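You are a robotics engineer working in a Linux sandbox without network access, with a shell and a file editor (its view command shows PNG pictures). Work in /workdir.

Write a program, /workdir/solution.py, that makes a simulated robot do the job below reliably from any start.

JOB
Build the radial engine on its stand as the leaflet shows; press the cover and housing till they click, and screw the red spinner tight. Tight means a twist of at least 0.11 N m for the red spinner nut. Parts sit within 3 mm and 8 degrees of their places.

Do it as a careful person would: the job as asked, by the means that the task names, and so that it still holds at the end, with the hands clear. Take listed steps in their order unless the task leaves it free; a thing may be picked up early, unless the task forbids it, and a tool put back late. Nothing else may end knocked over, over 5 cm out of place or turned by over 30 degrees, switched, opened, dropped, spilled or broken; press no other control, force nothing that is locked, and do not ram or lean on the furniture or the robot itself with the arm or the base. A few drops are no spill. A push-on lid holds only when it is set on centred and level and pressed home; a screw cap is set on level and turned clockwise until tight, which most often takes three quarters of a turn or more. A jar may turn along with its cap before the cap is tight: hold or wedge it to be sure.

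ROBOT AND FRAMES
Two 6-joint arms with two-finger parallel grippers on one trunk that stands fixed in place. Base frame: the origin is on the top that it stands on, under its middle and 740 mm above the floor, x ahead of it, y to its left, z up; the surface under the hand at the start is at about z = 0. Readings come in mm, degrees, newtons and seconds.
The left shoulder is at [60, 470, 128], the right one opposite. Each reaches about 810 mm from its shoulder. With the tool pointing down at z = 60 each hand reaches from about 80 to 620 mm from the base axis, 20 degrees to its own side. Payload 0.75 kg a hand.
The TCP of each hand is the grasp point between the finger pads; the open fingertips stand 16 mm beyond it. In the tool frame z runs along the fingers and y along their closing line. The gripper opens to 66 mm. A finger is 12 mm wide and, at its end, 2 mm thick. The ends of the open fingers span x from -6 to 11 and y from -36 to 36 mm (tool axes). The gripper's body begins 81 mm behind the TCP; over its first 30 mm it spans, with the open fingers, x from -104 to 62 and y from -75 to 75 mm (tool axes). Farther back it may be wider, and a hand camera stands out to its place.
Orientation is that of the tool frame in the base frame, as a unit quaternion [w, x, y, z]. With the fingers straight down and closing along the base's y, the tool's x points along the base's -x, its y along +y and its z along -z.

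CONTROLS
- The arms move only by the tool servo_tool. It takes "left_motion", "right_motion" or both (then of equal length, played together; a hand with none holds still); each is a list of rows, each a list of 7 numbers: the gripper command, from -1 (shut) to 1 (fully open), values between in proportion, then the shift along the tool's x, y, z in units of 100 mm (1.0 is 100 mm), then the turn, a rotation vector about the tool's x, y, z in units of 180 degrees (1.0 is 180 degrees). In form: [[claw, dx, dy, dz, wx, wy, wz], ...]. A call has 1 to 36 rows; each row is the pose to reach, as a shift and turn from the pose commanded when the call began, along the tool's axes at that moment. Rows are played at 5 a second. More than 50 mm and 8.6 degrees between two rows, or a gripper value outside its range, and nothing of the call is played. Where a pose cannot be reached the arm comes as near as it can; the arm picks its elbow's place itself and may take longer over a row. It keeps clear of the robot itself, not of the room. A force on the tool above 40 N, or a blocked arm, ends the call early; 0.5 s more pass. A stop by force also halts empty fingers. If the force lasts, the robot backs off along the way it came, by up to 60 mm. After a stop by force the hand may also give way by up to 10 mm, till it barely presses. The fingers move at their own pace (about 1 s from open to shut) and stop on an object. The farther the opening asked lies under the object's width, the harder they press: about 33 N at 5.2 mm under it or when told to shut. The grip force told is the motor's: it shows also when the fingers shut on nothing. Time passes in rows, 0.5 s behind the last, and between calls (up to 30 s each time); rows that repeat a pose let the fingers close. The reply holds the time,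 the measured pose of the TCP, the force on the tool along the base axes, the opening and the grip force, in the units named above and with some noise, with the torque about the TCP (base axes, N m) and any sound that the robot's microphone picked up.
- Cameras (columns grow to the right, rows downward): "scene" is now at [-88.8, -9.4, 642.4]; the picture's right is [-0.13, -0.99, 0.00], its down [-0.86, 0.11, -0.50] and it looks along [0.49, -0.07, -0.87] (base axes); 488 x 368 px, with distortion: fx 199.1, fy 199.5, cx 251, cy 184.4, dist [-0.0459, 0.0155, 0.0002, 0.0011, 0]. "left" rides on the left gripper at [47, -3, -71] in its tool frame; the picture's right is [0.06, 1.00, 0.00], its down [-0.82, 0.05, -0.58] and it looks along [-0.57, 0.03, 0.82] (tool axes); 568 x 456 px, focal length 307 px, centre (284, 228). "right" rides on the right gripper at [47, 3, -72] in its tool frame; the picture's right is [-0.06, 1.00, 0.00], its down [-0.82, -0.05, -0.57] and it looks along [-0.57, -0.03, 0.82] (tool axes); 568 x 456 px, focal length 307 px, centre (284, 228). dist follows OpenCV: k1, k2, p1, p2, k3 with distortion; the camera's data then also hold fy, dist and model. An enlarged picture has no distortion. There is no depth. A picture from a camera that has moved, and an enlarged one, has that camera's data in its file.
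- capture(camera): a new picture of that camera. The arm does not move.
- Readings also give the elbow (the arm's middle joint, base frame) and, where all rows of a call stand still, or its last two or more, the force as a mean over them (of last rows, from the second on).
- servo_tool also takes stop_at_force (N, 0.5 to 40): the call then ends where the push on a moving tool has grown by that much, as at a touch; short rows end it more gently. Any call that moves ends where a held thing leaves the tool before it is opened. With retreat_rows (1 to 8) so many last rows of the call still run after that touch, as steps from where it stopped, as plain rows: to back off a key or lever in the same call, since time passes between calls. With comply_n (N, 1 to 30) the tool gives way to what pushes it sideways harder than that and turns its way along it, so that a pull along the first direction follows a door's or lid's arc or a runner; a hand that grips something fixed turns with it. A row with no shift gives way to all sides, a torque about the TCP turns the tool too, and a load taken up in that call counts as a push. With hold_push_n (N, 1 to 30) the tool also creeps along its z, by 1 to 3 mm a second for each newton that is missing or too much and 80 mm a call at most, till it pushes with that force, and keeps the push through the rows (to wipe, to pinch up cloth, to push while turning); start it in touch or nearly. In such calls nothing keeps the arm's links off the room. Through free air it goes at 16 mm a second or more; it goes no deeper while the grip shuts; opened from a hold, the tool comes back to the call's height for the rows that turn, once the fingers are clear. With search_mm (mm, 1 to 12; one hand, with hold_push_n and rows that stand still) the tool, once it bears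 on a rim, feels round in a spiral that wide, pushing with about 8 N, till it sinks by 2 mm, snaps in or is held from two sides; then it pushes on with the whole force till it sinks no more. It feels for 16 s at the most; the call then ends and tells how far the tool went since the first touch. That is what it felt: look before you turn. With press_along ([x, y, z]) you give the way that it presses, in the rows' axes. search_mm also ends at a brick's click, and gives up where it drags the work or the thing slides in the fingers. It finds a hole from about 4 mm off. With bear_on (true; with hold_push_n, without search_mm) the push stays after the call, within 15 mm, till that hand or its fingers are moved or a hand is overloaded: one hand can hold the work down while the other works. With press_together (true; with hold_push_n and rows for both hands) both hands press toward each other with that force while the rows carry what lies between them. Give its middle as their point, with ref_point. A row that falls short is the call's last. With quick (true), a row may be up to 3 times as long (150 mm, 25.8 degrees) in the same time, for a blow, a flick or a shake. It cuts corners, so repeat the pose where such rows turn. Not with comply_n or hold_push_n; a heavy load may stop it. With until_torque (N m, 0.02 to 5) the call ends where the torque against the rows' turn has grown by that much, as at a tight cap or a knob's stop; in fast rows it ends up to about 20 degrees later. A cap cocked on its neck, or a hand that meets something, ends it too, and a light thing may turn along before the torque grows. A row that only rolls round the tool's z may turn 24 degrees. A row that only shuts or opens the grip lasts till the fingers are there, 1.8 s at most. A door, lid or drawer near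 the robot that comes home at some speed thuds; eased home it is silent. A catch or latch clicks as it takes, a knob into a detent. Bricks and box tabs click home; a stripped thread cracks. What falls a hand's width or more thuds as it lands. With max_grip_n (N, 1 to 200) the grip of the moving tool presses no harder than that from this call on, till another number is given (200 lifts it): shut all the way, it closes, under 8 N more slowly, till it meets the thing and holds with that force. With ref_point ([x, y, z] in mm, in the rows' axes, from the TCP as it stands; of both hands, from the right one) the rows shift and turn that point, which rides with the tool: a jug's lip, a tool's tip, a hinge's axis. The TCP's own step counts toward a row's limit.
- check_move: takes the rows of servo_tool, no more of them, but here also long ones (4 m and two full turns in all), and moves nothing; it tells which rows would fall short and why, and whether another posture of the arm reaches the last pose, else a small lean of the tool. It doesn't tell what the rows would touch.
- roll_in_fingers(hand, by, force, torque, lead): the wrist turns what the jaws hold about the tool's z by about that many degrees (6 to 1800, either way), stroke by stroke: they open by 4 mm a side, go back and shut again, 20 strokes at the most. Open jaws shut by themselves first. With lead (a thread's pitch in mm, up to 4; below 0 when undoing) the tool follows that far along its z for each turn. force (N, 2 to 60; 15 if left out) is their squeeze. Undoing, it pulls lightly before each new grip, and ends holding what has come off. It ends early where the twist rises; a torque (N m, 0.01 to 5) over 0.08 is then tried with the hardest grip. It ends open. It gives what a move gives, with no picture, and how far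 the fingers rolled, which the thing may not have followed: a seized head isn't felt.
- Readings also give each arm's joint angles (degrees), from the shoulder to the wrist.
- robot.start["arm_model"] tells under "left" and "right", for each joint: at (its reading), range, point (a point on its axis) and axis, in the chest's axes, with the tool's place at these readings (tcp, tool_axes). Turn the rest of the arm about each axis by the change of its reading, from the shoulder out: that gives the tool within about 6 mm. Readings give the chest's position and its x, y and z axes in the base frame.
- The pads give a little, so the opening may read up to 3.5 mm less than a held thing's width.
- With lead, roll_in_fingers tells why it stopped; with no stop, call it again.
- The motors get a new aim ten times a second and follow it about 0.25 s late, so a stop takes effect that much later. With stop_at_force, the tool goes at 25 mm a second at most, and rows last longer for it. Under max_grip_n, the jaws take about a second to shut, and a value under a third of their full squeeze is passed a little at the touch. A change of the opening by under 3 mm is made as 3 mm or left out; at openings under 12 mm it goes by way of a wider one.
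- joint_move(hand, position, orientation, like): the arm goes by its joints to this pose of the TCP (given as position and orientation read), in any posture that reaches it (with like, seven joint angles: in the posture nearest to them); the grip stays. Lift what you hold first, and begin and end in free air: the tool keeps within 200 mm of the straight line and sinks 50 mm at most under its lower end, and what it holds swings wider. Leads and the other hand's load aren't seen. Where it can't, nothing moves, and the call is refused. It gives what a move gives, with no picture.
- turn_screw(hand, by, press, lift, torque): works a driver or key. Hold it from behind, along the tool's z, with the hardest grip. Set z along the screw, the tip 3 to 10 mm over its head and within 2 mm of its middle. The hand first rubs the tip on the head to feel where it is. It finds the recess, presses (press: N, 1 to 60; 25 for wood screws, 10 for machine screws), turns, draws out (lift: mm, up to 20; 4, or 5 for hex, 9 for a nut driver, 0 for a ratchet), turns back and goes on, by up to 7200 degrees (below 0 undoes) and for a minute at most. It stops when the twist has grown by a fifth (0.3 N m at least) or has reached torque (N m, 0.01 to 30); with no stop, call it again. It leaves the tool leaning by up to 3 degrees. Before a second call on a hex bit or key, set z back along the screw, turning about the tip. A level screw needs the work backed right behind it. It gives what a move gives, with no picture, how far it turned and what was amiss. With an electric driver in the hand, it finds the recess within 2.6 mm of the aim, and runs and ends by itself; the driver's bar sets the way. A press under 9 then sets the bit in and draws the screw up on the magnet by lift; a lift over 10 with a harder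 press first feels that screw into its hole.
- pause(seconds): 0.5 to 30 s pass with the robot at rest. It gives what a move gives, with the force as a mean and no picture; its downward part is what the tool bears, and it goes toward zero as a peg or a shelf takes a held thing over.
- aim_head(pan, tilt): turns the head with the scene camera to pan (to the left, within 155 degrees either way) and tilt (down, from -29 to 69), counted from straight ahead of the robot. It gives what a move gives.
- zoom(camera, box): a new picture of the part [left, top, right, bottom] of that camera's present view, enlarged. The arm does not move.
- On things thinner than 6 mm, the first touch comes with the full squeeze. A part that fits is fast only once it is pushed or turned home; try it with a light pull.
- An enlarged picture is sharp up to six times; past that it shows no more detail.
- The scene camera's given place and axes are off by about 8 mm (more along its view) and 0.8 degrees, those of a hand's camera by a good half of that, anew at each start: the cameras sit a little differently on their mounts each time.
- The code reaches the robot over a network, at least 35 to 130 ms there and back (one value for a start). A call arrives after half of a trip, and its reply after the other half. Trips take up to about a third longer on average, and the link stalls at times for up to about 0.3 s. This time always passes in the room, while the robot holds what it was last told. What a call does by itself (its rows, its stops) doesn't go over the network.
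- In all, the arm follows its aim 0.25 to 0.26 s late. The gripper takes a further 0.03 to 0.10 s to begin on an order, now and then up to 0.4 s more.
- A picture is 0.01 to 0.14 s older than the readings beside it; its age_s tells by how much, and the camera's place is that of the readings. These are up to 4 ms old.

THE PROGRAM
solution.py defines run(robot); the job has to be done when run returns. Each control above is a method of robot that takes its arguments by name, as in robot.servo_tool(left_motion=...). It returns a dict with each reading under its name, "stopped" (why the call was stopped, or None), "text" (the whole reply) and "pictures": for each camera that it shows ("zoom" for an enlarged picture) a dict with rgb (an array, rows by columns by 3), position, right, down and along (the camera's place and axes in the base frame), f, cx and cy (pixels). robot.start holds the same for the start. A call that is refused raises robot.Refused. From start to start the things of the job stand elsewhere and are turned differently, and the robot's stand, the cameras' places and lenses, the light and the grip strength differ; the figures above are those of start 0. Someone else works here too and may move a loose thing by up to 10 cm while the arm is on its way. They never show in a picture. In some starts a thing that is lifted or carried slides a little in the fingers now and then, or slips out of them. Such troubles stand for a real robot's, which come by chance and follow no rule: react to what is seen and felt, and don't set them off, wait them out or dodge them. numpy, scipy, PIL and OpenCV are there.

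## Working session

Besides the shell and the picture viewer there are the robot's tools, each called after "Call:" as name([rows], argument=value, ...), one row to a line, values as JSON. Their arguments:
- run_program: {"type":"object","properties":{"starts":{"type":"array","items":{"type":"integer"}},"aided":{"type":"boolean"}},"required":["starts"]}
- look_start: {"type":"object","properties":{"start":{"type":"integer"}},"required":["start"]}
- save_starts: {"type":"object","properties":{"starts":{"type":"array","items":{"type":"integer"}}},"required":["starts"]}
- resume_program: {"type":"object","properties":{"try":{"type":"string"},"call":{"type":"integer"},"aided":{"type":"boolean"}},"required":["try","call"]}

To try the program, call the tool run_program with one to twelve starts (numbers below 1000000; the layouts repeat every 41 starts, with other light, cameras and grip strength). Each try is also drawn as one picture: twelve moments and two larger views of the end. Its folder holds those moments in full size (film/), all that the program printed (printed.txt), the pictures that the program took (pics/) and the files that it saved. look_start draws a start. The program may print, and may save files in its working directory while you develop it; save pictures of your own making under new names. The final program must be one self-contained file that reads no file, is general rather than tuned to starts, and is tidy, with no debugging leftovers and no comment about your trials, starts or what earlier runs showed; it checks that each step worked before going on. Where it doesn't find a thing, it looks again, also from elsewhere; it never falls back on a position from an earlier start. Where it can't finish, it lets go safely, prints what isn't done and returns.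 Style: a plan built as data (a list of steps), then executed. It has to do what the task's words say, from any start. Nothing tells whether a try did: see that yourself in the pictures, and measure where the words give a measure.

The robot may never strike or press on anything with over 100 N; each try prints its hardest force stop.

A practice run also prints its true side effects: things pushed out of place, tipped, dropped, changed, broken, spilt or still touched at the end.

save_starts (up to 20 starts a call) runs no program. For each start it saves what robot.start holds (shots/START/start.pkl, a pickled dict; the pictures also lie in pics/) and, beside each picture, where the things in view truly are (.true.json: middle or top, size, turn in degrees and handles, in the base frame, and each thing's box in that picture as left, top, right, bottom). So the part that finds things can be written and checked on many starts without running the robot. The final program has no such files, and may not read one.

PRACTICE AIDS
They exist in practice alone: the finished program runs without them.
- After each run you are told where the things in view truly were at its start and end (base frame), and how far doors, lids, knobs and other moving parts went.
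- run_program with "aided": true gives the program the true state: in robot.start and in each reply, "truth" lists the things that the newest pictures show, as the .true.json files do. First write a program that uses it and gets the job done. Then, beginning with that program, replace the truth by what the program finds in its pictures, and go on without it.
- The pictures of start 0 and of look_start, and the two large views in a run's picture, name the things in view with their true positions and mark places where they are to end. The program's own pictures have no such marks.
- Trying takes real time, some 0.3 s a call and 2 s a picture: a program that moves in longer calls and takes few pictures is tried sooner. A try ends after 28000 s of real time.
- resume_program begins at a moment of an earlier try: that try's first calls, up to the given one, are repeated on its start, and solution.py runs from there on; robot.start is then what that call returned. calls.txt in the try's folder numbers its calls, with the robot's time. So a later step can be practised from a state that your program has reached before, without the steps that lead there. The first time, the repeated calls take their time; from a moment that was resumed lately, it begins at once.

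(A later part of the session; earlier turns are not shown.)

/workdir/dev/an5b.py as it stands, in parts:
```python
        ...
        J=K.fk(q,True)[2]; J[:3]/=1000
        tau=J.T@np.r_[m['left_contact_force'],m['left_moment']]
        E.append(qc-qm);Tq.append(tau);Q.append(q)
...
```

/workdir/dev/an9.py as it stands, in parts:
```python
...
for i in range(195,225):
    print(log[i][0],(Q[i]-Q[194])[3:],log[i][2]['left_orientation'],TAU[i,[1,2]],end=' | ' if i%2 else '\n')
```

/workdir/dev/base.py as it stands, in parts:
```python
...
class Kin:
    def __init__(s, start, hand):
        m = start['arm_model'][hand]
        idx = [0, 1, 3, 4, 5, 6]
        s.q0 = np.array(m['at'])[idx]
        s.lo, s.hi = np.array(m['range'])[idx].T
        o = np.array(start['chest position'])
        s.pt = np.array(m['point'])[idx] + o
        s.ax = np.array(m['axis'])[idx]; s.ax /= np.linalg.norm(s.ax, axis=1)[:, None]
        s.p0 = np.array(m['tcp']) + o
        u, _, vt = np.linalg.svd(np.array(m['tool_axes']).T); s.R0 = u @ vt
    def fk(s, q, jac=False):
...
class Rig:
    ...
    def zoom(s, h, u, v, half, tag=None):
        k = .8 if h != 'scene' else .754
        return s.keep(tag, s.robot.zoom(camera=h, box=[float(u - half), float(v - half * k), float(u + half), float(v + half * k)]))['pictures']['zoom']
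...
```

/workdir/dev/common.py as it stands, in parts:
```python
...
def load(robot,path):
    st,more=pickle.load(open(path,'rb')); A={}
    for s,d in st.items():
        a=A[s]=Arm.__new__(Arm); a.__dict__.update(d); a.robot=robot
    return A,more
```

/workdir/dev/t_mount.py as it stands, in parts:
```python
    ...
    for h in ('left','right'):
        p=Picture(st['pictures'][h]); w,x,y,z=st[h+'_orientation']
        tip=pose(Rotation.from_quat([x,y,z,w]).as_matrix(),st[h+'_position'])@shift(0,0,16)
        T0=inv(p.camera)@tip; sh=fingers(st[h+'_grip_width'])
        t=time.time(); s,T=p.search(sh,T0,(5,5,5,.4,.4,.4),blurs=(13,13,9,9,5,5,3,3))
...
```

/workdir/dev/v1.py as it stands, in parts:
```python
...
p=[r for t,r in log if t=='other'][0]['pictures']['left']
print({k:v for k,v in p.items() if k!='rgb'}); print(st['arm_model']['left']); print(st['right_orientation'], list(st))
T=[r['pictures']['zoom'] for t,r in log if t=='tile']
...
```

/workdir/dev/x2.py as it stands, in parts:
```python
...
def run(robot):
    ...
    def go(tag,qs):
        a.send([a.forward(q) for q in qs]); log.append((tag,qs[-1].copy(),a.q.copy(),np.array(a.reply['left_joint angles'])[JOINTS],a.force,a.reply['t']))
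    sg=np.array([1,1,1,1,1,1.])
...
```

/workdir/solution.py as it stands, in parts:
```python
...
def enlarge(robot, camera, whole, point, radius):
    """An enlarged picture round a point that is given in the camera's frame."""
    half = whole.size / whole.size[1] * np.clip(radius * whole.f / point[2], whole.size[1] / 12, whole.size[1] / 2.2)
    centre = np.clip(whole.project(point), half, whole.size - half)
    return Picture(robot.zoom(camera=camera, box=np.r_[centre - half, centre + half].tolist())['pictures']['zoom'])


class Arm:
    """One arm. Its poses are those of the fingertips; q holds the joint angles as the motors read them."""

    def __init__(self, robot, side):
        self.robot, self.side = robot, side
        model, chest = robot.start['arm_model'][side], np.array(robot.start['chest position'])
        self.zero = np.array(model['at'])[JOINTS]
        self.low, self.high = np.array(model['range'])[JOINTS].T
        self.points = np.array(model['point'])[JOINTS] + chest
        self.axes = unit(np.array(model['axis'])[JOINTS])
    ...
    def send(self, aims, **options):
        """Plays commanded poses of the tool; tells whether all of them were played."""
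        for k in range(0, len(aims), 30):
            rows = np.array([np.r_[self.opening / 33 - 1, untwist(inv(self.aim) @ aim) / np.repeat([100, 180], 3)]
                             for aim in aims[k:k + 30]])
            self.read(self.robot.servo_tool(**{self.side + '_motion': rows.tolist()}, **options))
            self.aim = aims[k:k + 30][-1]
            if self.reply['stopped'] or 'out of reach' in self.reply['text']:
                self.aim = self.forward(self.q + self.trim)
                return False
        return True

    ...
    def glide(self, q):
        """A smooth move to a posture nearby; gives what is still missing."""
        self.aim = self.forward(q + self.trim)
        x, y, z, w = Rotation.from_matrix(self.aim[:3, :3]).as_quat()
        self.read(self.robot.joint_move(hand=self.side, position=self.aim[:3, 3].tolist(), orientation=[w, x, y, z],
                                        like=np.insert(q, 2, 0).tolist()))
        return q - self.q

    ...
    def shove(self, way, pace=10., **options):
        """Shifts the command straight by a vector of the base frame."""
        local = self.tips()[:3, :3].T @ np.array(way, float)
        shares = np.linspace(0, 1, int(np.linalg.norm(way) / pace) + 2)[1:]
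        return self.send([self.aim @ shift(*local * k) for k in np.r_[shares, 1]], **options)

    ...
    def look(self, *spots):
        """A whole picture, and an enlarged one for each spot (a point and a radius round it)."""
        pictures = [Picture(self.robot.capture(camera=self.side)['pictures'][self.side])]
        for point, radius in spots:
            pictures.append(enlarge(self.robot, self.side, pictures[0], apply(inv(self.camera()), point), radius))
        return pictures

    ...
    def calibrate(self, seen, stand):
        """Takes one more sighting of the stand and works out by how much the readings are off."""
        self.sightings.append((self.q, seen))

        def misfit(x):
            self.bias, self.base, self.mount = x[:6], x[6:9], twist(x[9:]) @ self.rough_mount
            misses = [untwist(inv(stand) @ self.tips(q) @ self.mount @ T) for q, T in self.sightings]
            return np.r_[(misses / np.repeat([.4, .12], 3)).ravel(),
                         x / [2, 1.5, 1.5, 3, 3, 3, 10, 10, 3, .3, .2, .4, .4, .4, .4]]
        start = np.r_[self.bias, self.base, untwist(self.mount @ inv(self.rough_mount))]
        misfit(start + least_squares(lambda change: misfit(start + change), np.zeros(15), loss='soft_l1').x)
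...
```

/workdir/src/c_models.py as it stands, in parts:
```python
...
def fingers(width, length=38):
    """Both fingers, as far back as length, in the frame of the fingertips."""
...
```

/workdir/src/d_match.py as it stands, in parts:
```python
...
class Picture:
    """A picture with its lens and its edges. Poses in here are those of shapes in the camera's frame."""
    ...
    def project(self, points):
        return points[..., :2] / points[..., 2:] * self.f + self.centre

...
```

Call:
resume_program(try="013_start0", call=47, aided=true)

```text
start 0: the program ran to its end; ended at 188 s after 144 calls; force stops 0; side effects: radial cylinder is still touched; picture: runs/016_start0/film.png
truly, at the start (base frame, mm): finned cylinder middle [412.0, 372.0, 18.0], turned -37.0 degrees; finned cylinder middle [519.0, 304.0, 17.0], turned 137.0 degrees; finned cylinder middle [423.0, 230.0, 18.0], turned 6.0 degrees; finned cylinder middle [315.0, 415.0, 18.0], turned -14.0 degrees; finned cylinder middle [310.0, 301.0, 18.0], turned -84.0 degrees; finned cylinder middle [320.0, 209.0, 18.0], turned 93.0 degrees; finned cylinder middle [225.0, 386.0, 18.0], turned -36.0 degrees; planet gear middle [331.0, -182.0, 12.0], turned -91.0 degrees; planet gear middle [319.0, -429.0, 7.0], turned 159.0 degrees; planet gear middle [404.0, -396.0, 12.0], turned -107.0 degrees; wooden propeller middle [171.0, -311.0, 9.0], turned -166.0 degrees; crankcase cover middle [434.0, -141.0, 18.0], turned -2.0 degrees; blue gear housing middle [482.0, -351.0, 37.0], turned 112.0 degrees; red spinner nut middle [256.0, -90.0, 21.0], turned 94.0 degrees; engine stand middle [372.0, 15.0, 40.0], turned -90.0 degrees; cream work board middle [355.0, 15.0, 3.0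], turned -90.0 degrees
truly, at the end (base frame, mm): finned cylinder middle [412.0, 372.0, 18.0], turned -38.0 degrees; finned cylinder middle [519.0, 304.0, 17.0], turned 137.0 degrees; finned cylinder middle [423.0, 230.0, 18.0], turned 6.0 degrees; finned cylinder middle [315.0, 415.0, 18.0], turned -14.0 degrees; finned cylinder middle [310.0, 301.0, 18.0], turned -84.0 degrees; finned cylinder middle [354.0, 80.0, 75.0], turned 103.0 degrees; finned cylinder middle [225.0, 386.0, 18.0], turned -36.0 degrees; planet gear middle [331.0, -182.0, 12.0], turned -91.0 degrees; planet gear middle [319.0, -429.0, 7.0], turned 159.0 degrees; planet gear middle [404.0, -396.0, 12.0], turned -107.0 degrees; wooden propeller middle [171.0, -311.0, 9.0], turned -166.0 degrees; crankcase cover middle [434.0, -141.0, 18.0], turned -2.0 degrees; blue gear housing middle [482.0, -351.0, 37.0], turned 112.0 degrees; red spinner nut middle [256.0, -90.0, 21.0], turned 94.0 degrees; engine stand middle [371.0, 17.0, 40.0], turned -90.0 degrees; cream work board middle [355.0, 15.0, 3.0], turned -90.0 degrees
 -3.35 13.18] [-1.16 -1.74 -3.17 13.24] [-2.16 -0.69 -3.56  7.2 ] [-2.41 -0.22 -2.88  0.37] [ 2.2 -4.8 11. ]
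-1 [-0.59 -0.13 -0.14] [ 1.68 -5.13 -2.28 12.85] [ 0.84 -4.89 -3.79 13.06] [-2.11 -2.35 -3.72 13.33] [-2.54 -0.69 -4.48  7.56] [-2.89  0.15 -3.28  0.52] [ 2.4 -4.2 11.6]
-1 [ 0.48  0.03 -0.09] [ 2.58 -4.28 -3.1  13.07] [ 2.55 -4.41 -4.64 13.35] [-0.78 -1.65 -4.67 13.27] [-1.78 -0.64 -4.92  7.31] [-1.8  -0.26 -4.06  0.66] [ 2.4 -6.  11.3]
-1 [-0.63 -0.21  0.  ] [ 1.41 -4.88 -2.17 12.84] [ 1.53 -4.89 -5.11 13.11] [-1.58 -1.77 -4.9  13.12] [-2.34 -0.69 -5.01  7.42] [-2.39 -0.05 -4.1   0.53] [ 2.6 -4.2 10.8]
-1 [-0.22  1.04  0.3 ] [ 1.74 -3.31 -2.57 13.  ] [ 2.07 -3.6  -5.35 13.35] [-1.23 -1.63 -5.61 13.5 ] [-1.77 -0.86 -5.18  7.4 ] [-1.82 -0.22 -4.12  0.59] [ 2.3 -4.  10.8]
0.3775885369025793 0.25660519065819615 [ -3.65   0.36   4.53   0.16 177.7    5.48] [ 0.76 -1.54  1.79 -2.26 -0.24  0.18]
0.3598416454195338 0.2746395942683718 [ -4.41   0.38   4.3    0.4  179.57   5.47] [-1.22  0.06  0.15 -1.02  0.26 -0.9 ]
1 [-2.17 -1.51 -0.05] [ 0.1  -7.29 -2.01 12.86] [-0.6  -8.14 -4.9  12.76] [-2.43 -7.13 -4.83 13.08] [-1.03 -2.98 -4.86  7.3 ] [-1.27 -2.16 -3.13  0.47] [-6.5 10.2  7. ]
1 [-0.34  0.17  0.07] [ 1.82 -5.52 -2.82 13.05] [ 1.69 -5.96 -5.05 12.85] [ 0.47 -6.21 -5.24 13.18] [ 1.43 -0.92 -4.96  6.96] [ 1.34  0.22 -5.14  0.33] [-7.6  8.4  5.6]
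1 [ 1.69 -0.89 -0.11] [ 4.01 -7.42 -2.02 12.87] [ 4.43 -7.29 -5.86 12.61] [ 3.4  -8.09 -5.84 12.94] [ 4.07 -0.14 -8.04  6.78] [ 3.65  0.83 -9.52  0.28] [-7.4  8.3  1.2]
1 [1.63 0.52 0.2 ] [ 3.91 -4.63 -2.55 13.21] [ 3.52 -5.21 -6.55 13.04] [ 3.55 -5.2  -6.7  13.14] [ 4.17  0.16 -7.76  6.77] [ 3.8   1.29 -9.5   0.37] [-7.1  7.6  1.7]
1 [-0.41 -1.32  0.05] [ 1.8  -6.96 -2.29 12.79] [ 1.89 -7.55 -5.67 12.7 ] [ 0.16 -6.8  -5.64 12.92] [ 1.14 -0.79 -5.75  6.92] [ 0.81  0.6  -5.62  0.47] [-8.3  8.7  5.5]
1 [ 0.09 -0.98 -0.2 ] [ 2.4  -7.29 -2.53 12.96] [ 2.64 -7.4  -6.05 12.78] [ 1.83 -7.59 -6.02 13.11] [ 2.2  -0.68 -6.35  6.91] [ 1.87  0.59 -5.99  0.44] [-8.3  9.4  5.9]
1 [-0.06 -0.76 -0.03] [ 2.12 -6.68 -3.12 13.03] [ 1.9  -7.02 -6.25 12.84] [ 1.36 -7.29 -6.2  13.26] [ 2.    0.53 -6.58  6.83] [ 1.68  1.32 -6.47  0.24] [-9.   9.   4.7]
1 [ 0.08  0.03 -0.15] [ 1.83 -6.53 -2.52 13.04] [ 2.64 -6.72 -6.81 12.86] [ 1.8  -6.35 -6.53 13.12] [ 2.64  0.38 -7.06  6.86] [ 2.68  1.39 -6.51  0.01] [-8.7 10.9  5.9]
0.2981493879325717 0.25936474067638465 [  -4.69    0.5     4.38   -1.85 -179.07   -6.09] [0.46 0.7  1.04 0.09 0.2  1.14]
```

```bash
cd /workdir; head -8 runs/016_start0/printed.txt
```

```text
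0.685535366112986 0.7090121038950935 [ -3.37  -0.09   3.43   0.09 179.77   0.31] [ 0.07 -0.06  0.93 -0.12 -0.07  0.1 ]
-1 [0.28 0.66 0.1 ] [ 2.11 -4.62 -2.03 12.93] [ 1.35 -4.22 -4.03 13.13] [ 0.03 -0.88 -6.42 13.51] [ 0.16 -0.32 -7.13  7.69] [  0.61   0.34 -19.74   0.94] [  7.1 -10.8  -0.9]
-1 [-1.04  0.72  0.13] [ 1.57 -4.09 -0.79 12.69] [ 0.33 -3.72 -0.8  12.92] [-2.96 -1.38 -1.07 13.08] [-4.18  1.38 -2.93  7.13] [-4.17  1.98 -2.23  0.25] [ 2.8 -6.  10.5]
-1 [-0.43  0.46  0.11] [ 1.86 -2.76 -2.71 12.91] [ 1.27 -2.64 -3.01 13.11] [-1.62 -1.06 -3.03 13.21] [-3.02 -0.12 -3.    7.42] [-3.32  0.66 -2.34  0.3 ] [ 2.2 -3.  11.1]
-1 [0.24 0.02 0.16] [ 2.66 -5.28 -2.75 12.98] [ 2.1  -4.85 -3.35 13.18] [-1.16 -1.74 -3.17 13.24] [-2.16 -0.69 -3.56  7.2 ] [-2.41 -0.22 -2.88  0.37] [ 2.2 -4.8 11. ]
-1 [-0.59 -0.13 -0.14] [ 1.68 -5.13 -2.28 12.85] [ 0.84 -4.89 -3.79 13.06] [-2.11 -2.35 -3.72 13.33] [-2.54 -0.69 -4.48  7.56] [-2.89  0.15 -3.28  0.52] [ 2.4 -4.2 11.6]
-1 [ 0.48  0.03 -0.09] [ 2.58 -4.28 -3.1  13.07] [ 2.55 -4.41 -4.64 13.35] [-0.78 -1.65 -4.67 13.27] [-1.78 -0.64 -4.92  7.31] [-1.8  -0.26 -4.06  0.66] [ 2.4 -6.  11.3]
-1 [-0.63 -0.21  0.  ] [ 1.41 -4.88 -2.17 12.84] [ 1.53 -4.89 -5.11 13.11] [-1.58 -1.77 -4.9  13.12] [-2.34 -0.69 -5.01  7.42] [-2.39 -0.05 -4.1   0.53] [ 2.6 -4.2 10.8]
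```

```bash
cd /workdir && cat > src/a_poses.py <<'EOF'
"""Builds the radial engine.

Lengths are in mm and angles in degrees; a pose is a 4 x 4 matrix. Parts are found with the scene camera,
and then located closely by fitting wire models to the edges in the hand cameras' pictures. Each arm first
calibrates itself on its fingertips and on the stand, and homes in on a place by repeating the same stroke.
"""
from dataclasses import dataclass

import cv2
import numpy as np
from scipy.optimize import least_squares, linear_sum_assignment
from scipy.spatial.transform import Rotation


class Trouble(Exception):
    """A step did not work out."""


# ---------------------------------------------------------------- poses

def unit(v):
    return v / np.maximum(np.linalg.norm(v, axis=-1, keepdims=True), 1e-9)


def pose(R=None, p=(0, 0, 0)):
    T = np.eye(4)
    if R is not None:
        T[:3, :3] = R
    T[:3, 3] = p
    return T


def shift(*p):
    return pose(p=p)


def up(height):
    return shift(0, 0, height)


def twist(x):
    """The pose of three shifts and a rotation vector."""
    return pose(cv2.Rodrigues(np.radians(np.array(x[3:], float)))[0], x[:3])


def untwist(T):
    return np.r_[T[:3, 3], Rotation.from_matrix(T[:3, :3]).as_rotvec(degrees=True)]


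def turn(axis, angle):
    return twist(np.eye(6)[3 + 'xyz'.index(axis)] * angle)


def inv(T):
    return np.linalg.inv(T)


def apply(T, points):
    return np.asarray(points, float) @ T[:3, :3].T + T[:3, 3]


def squared_up(axes):
    u, _, vt = np.linalg.svd(np.array(axes, float).T)
    return u @ vt


def heading(T):
    return np.degrees(np.arctan2(T[..., 1, 0] - T[..., 0, 1], T[..., 0, 0] + T[..., 1, 1]))


def lean(T):
    return np.degrees(np.arccos(np.clip(T[..., 2, 2], -1, 1)))


def levelled(T, z):
    return shift(*T[:2, 3], z) @ turn('z', heading(T))


def apart(A, B):
    return np.linalg.norm(A[:3, 3] - B[:3, 3])


def pairs(items):
    return zip(items[:-1], items[1:])


EOF
cat > src/e_arm.py <<'EOF'
# ---------------------------------------------------------------- the arms

TIPS = shift(3.5, 0, 16)
DOWN = turn('x', 180)
JOINTS = [0, 1, 3, 4, 5, 6]
SAG = np.array([0, -.7, -.2, 0, 0, 0])
PLAY = np.array([1, 1.8, 1.4, 1, 1.2, 1])


def reading(reply, side):
    w, x, y, z = reply[side + '_orientation']
    return pose(Rotation.from_quat([x, y, z, w]).as_matrix(), reply[side + '_position'])


def enlarge(robot, camera, whole, point, radius):
    """An enlarged picture round a point that is given in the camera's frame."""
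    half = whole.size / whole.size[1] * np.clip(radius * whole.f / point[2], whole.size[1] / 12, whole.size[1] / 2.2)
    centre = np.clip(whole.project(point), half, whole.size - half)
    return Picture(robot.zoom(camera=camera, box=np.r_[centre - half, centre + half].tolist())['pictures']['zoom'])


class Arm:
    """One arm. Its poses are those of the fingertips; q holds the joint angles as the motors read them."""

    def __init__(self, robot, side):
        self.robot, self.side, self.sign = robot, side, 1 if side == 'left' else -1
        model, chest = robot.start['arm_model'][side], np.array(robot.start['chest position'])
        self.zero = np.array(model['at'])[JOINTS]
        self.low, self.high = np.array(model['range'])[JOINTS].T
        self.points = np.array(model['point'])[JOINTS] + chest
        self.axes = unit(np.array(model['axis'])[JOINTS])
        self.hinges = np.zeros((6, 4, 4))
        self.hinges[:, :3, :3] = np.cross(np.eye(3), self.axes[:, None])
        self.hinges[:, :3, 3] = np.cross(self.points, self.axes)
        self.tool = pose(squared_up(model['tool_axes']), model['tcp'] + chest)
        self.bias, self.base, self.sightings = np.zeros(6), np.zeros(3), []
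        self.sounds = []
        self.read(robot.start)
        self.mount = inv(reading(robot.start, side) @ TIPS) @ Picture(robot.start['pictures'][side]).camera
        self.rough_mount = self.mount
        self.opening, self.trim = 66., SAG.copy()
        self.aim = self.forward(self.q + SAG)

    def forward(self, q, jacobian=False):
        angles = np.radians(q - self.zero)[..., None, None]
        turns = np.eye(4) + np.sin(angles) * self.hinges + (1 - np.cos(angles)) * (self.hinges @ self.hinges)
        links = [np.eye(4)]
        for k in range(6):
            links.append(links[-1] @ turns[..., k, :, :])
        T = links[-1] @ self.tool
        if not jacobian:
            return T
        links = np.stack(links[1:], -3)[..., :3, :]
        axes = (links[..., :3] @ self.axes[..., None])[..., 0]
        points = (links[..., :3] @ self.points[..., None])[..., 0] + links[..., 3]
        return T, np.concatenate([np.cross(axes, T[..., None, :3, 3] - points), 200 * axes], -1)

    def inverse(self, T, q, low=-np.inf, high=np.inf):
        """Joint angles near q for poses of the tool, and by how much they miss them."""
        for _ in range(20):
            now, J = self.forward(q, True)
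            turning = np.cross(now[..., :3, :3], T[..., :3, :3], axis=-2).sum(-1)
            miss = np.concatenate([(T - now)[..., :3, 3], 100 * turning], -1)
            step = np.degrees(np.linalg.solve(J @ J.swapaxes(-1, -2) + 20 * np.eye(6), J @ miss[..., None]))[..., 0]
            last, q = q, np.clip(q + step * 25 / np.maximum(np.abs(step).max(-1, keepdims=True), 25), low, high)
            if np.abs(q - last).max() < .002:
                break
        return q, np.linalg.norm(miss, axis=-1)

    def tips(self, q=None):
        return shift(*self.base) @ self.forward((self.q if q is None else q) + self.bias) @ TIPS

    def camera(self):
        return self.tips() @ self.mount

    def joints_for(self, T, near=None):
        """The usual postures for poses (or those near a given posture), and by how much they miss the poses."""
        T = shift(*-self.base) @ T @ inv(TIPS)
        if near is None:
            x, y = np.moveaxis(T[..., :2, 3] - 200 * T[..., :2, 2] - self.points[0, :2], -1, 0)
            near = np.zeros(x.shape + (6,)) + [0, 10, 80, 0, 90, 0]
            near[..., 0] = np.degrees(np.arctan2(y, x)) * self.axes[0, 2]
            near[..., 5] = heading(inv(self.forward(near)) @ T) * np.sign(self.axes[5] @ self.tool[:3, 2])
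            near = near - self.bias
        low = np.maximum(self.low + 3, [-180, -180, 20, -180, 12, -180])
        q, miss = self.inverse(T, near + self.bias, low + self.bias, self.high - 3 + self.bias)
        return q - self.bias, miss

    def strain(self, T):
        """How awkward poses are for this arm: about 0 for easy ones, over 50 for those out of reach."""
        q, miss = self.joints_for(T)
        room = np.minimum(q - self.low, self.high - q).min(-1)
        lacks = [(50 - q[..., 2]) / 12, (40 - q[..., 4]) / 12, (np.abs(q[..., 3]) - 25) / 25, (16 - room) / 4]
        return (np.maximum(lacks, 0) ** 2).sum(0) + (miss > .5) * (50 + miss)

    def read(self, reply):
        self.q = self.inverse(reading(reply, self.side), np.array(reply[self.side + '_joint angles'])[JOINTS])[0]
        self.width = reply[self.side + '_grip_width']
        self.force = np.array(reply[self.side + '_contact_force'])
        self.reply = reply

    def send(self, aims, **options):
        """Plays commanded poses of the tool; tells whether all of them were played."""
        for k in range(0, len(aims), 36):
            rows = np.array([np.r_[self.opening / 33 - 1, untwist(inv(self.aim) @ aim) / np.repeat([100, 180], 3)]
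                             for aim in aims[k:k + 36]])
            self.read(self.robot.servo_tool(**{self.side + '_motion': rows.tolist()}, **options))
            self.aim = aims[k:k + 36][-1]
            if self.reply['stopped'] or 'out of reach' in self.reply['text']:
                self.aim = self.forward(self.q + self.trim)
                return False
        return True

    def follow(self, postures, pace=36.):
        """Goes through postures at an even pace."""
        path = np.array([self.inverse(self.aim, self.q)[0], *(np.array(postures) + self.trim)])
        path = np.concatenate([np.linspace(a, b, 8, endpoint=False) for a, b in pairs(path)] + [path[-1:]])
        steps = np.array([untwist(inv(a) @ b) for a, b in pairs(self.forward(path))])
        rows = np.maximum(np.linalg.norm(steps[:, :3], axis=1) / pace, np.linalg.norm(steps[:, 3:], axis=1) / 7.5)
        rows = np.r_[0, np.cumsum(rows + 1e-6)]
        at = np.linspace(0, rows[-1], int(rows[-1]) + 2)[1:]
        return self.send(self.forward(np.transpose([np.interp(at, rows, joint) for joint in path.T])))

    def glide(self, q):
        """A smooth move to a posture nearby; gives what is still missing."""
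        self.aim = self.forward(q + self.trim)
        x, y, z, w = Rotation.from_matrix(self.aim[:3, :3]).as_quat()
        self.read(self.robot.joint_move(hand=self.side, position=self.aim[:3, 3].tolist(), orientation=[w, x, y, z],
                                        like=np.insert(q, 2, 0).tolist()))
        return q - self.q

    def step(self, T):
        return self.glide(self.joints_for(T, self.q)[0])

    def stroke(self, T, back):
        """Goes to a pose from another one so that every joint runs through its friction, always the same way."""
        q = self.joints_for(T, self.q)[0]
        away = self.joints_for(back, q)[0] - q
        self.glide(q + np.where(away < -.1, -1, 1) * np.maximum(np.abs(away), PLAY))
        return self.glide(q)

    def shove(self, way, pace=10., **options):
        """Shifts the command straight by a vector of the base frame."""
        local = self.tips()[:3, :3].T @ np.array(way, float)
        shares = np.linspace(0, 1, int(np.linalg.norm(way) / pace) + 2)[1:]
        return self.send([self.aim @ shift(*local * k) for k in shares], **options)

    def grip(self, opening, **options):
        self.opening = opening
        return self.send([self.aim] * 3, **options)

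    def look(self, *spots):
        """A whole picture, and an enlarged one for each spot (a point and a radius round it)."""
        pictures = [Picture(self.robot.capture(camera=self.side)['pictures'][self.side])]
        for point, radius in spots:
            pictures.append(enlarge(self.robot, self.side, pictures[0], apply(inv(self.camera()), point), radius))
        return pictures

    def own_fingers(self):
        return fingers(self.width).at(inv(self.mount))

    def calibrate(self, seen, stand):
        """Takes one more sighting of the stand and works out by how much the readings are off."""
        self.sightings.append((self.q, seen))

        def misfit(x):
            self.bias, self.base, self.mount = x[:6], x[6:9], twist(x[9:]) @ self.rough_mount
            misses = [untwist(inv(stand) @ self.tips(q) @ self.mount @ T) for q, T in self.sightings]
            return np.r_[(misses / np.repeat([.4, .12], 3)).ravel(),
                         x / [2, 1.5, 1.5, 3, 3, 3, 10, 10, 3, .3, .2, .4, .4, .4, .4]]
        start = np.r_[self.bias, self.base, untwist(self.mount @ inv(self.rough_mount))]
        misfit(start + least_squares(lambda change: misfit(start + change), np.zeros(15), loss='soft_l1').x)


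EOF
cat > dev/t1.py <<'EOF'
from lib import *
class R: pass
r=R(); r.start=pickle.load(open('shots/0/start.pkl','rb'))
a=Arm(r,'left'); b=Arm(r,'right')
print(a.q, untwist(inv(a.forward(a.q))@reading(r.start,'left')), a.low,a.high)
T=np.array([shift(370,15,100)@turn('z',y)@turn('y',t)@DOWN for y in range(0,360,30) for t in (-20,-10,0,10,20)])
t=time.time(); s=a.strain(T); print(time.time()-t); print(s.reshape(12,5)); print(b.strain(T).reshape(12,5))
t=time.time(); print(a.joints_for(T[22]),time.time()-t)
print(sorted(r.start.keys()))
EOF
OMP_NUM_THREADS=1 python3 dev/t1.py
```

```text
[ 49.24   0.87  77.92   0.04 102.46  48.98] [ 0. -0.  0. -0. -0.  0.] [-175. -104.    2. -175. -105. -175.] [175.  70. 178. 175. 126. 175.]
0.0045070648193359375
[[  0.     0.     0.17   3.4  177.87]
 [  0.07   0.14   0.25   0.44   0.71]
 [179.56   2.97   0.36   0.     0.  ]
 [183.09 177.16   0.46   0.     0.  ]
 [173.56 188.09   0.51   0.     0.  ]
 [181.43 189.12   0.49   0.     0.  ]
 [179.39   5.74   0.4    0.     0.  ]
 [  0.8    0.49   0.29   0.16   0.08]
 [  0.     0.     0.2    2.16 140.69]
 [  0.     0.     0.14 104.97 178.19]
 [ 68.    71.56  73.39 161.14 172.31]
 [  0.     0.     0.12 134.93 176.92]]
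[[  0.     0.45   5.98 206.04 223.06]
 [  0.     0.     4.93 200.77 211.52]
 [ 76.36  78.32  83.87 200.07 187.75]
 [  0.     0.     5.09 201.57 218.08]
 [  0.     0.77   6.45 207.24 217.9 ]
 [126.41 102.2   79.78  59.01   5.73]
 [232.95 207.75 100.84   0.83   0.  ]
 [218.34 203.96 114.85   0.06   0.  ]
 [189.55 201.86 118.97   0.     0.  ]
 [225.49 204.58 112.21   0.1    0.  ]
 [225.76 208.41  96.14   1.16   0.02]
 [  5.48   6.39  73.84  96.05 119.79]]
(array([55.76, 45.11, 41.41, -0.01, 93.53, -4.28]), np.float64(3.7057320753840495e-05)) 0.0006318092346191406
['arm_model', 'chest axes', 'chest position', 'head pan, tilt', 'left_contact_force', 'left_elbow', 'left_grip_force', 'left_grip_width', 'left_joint angles', 'left_moment', 'left_orientation', 'left_position', 'pictures', 'right_contact_force', 'right_elbow', 'right_grip_force', 'right_grip_width', 'right_joint angles', 'right_moment', 'right_orientation', 'right_position', 'stopped', 't', 'text']
```

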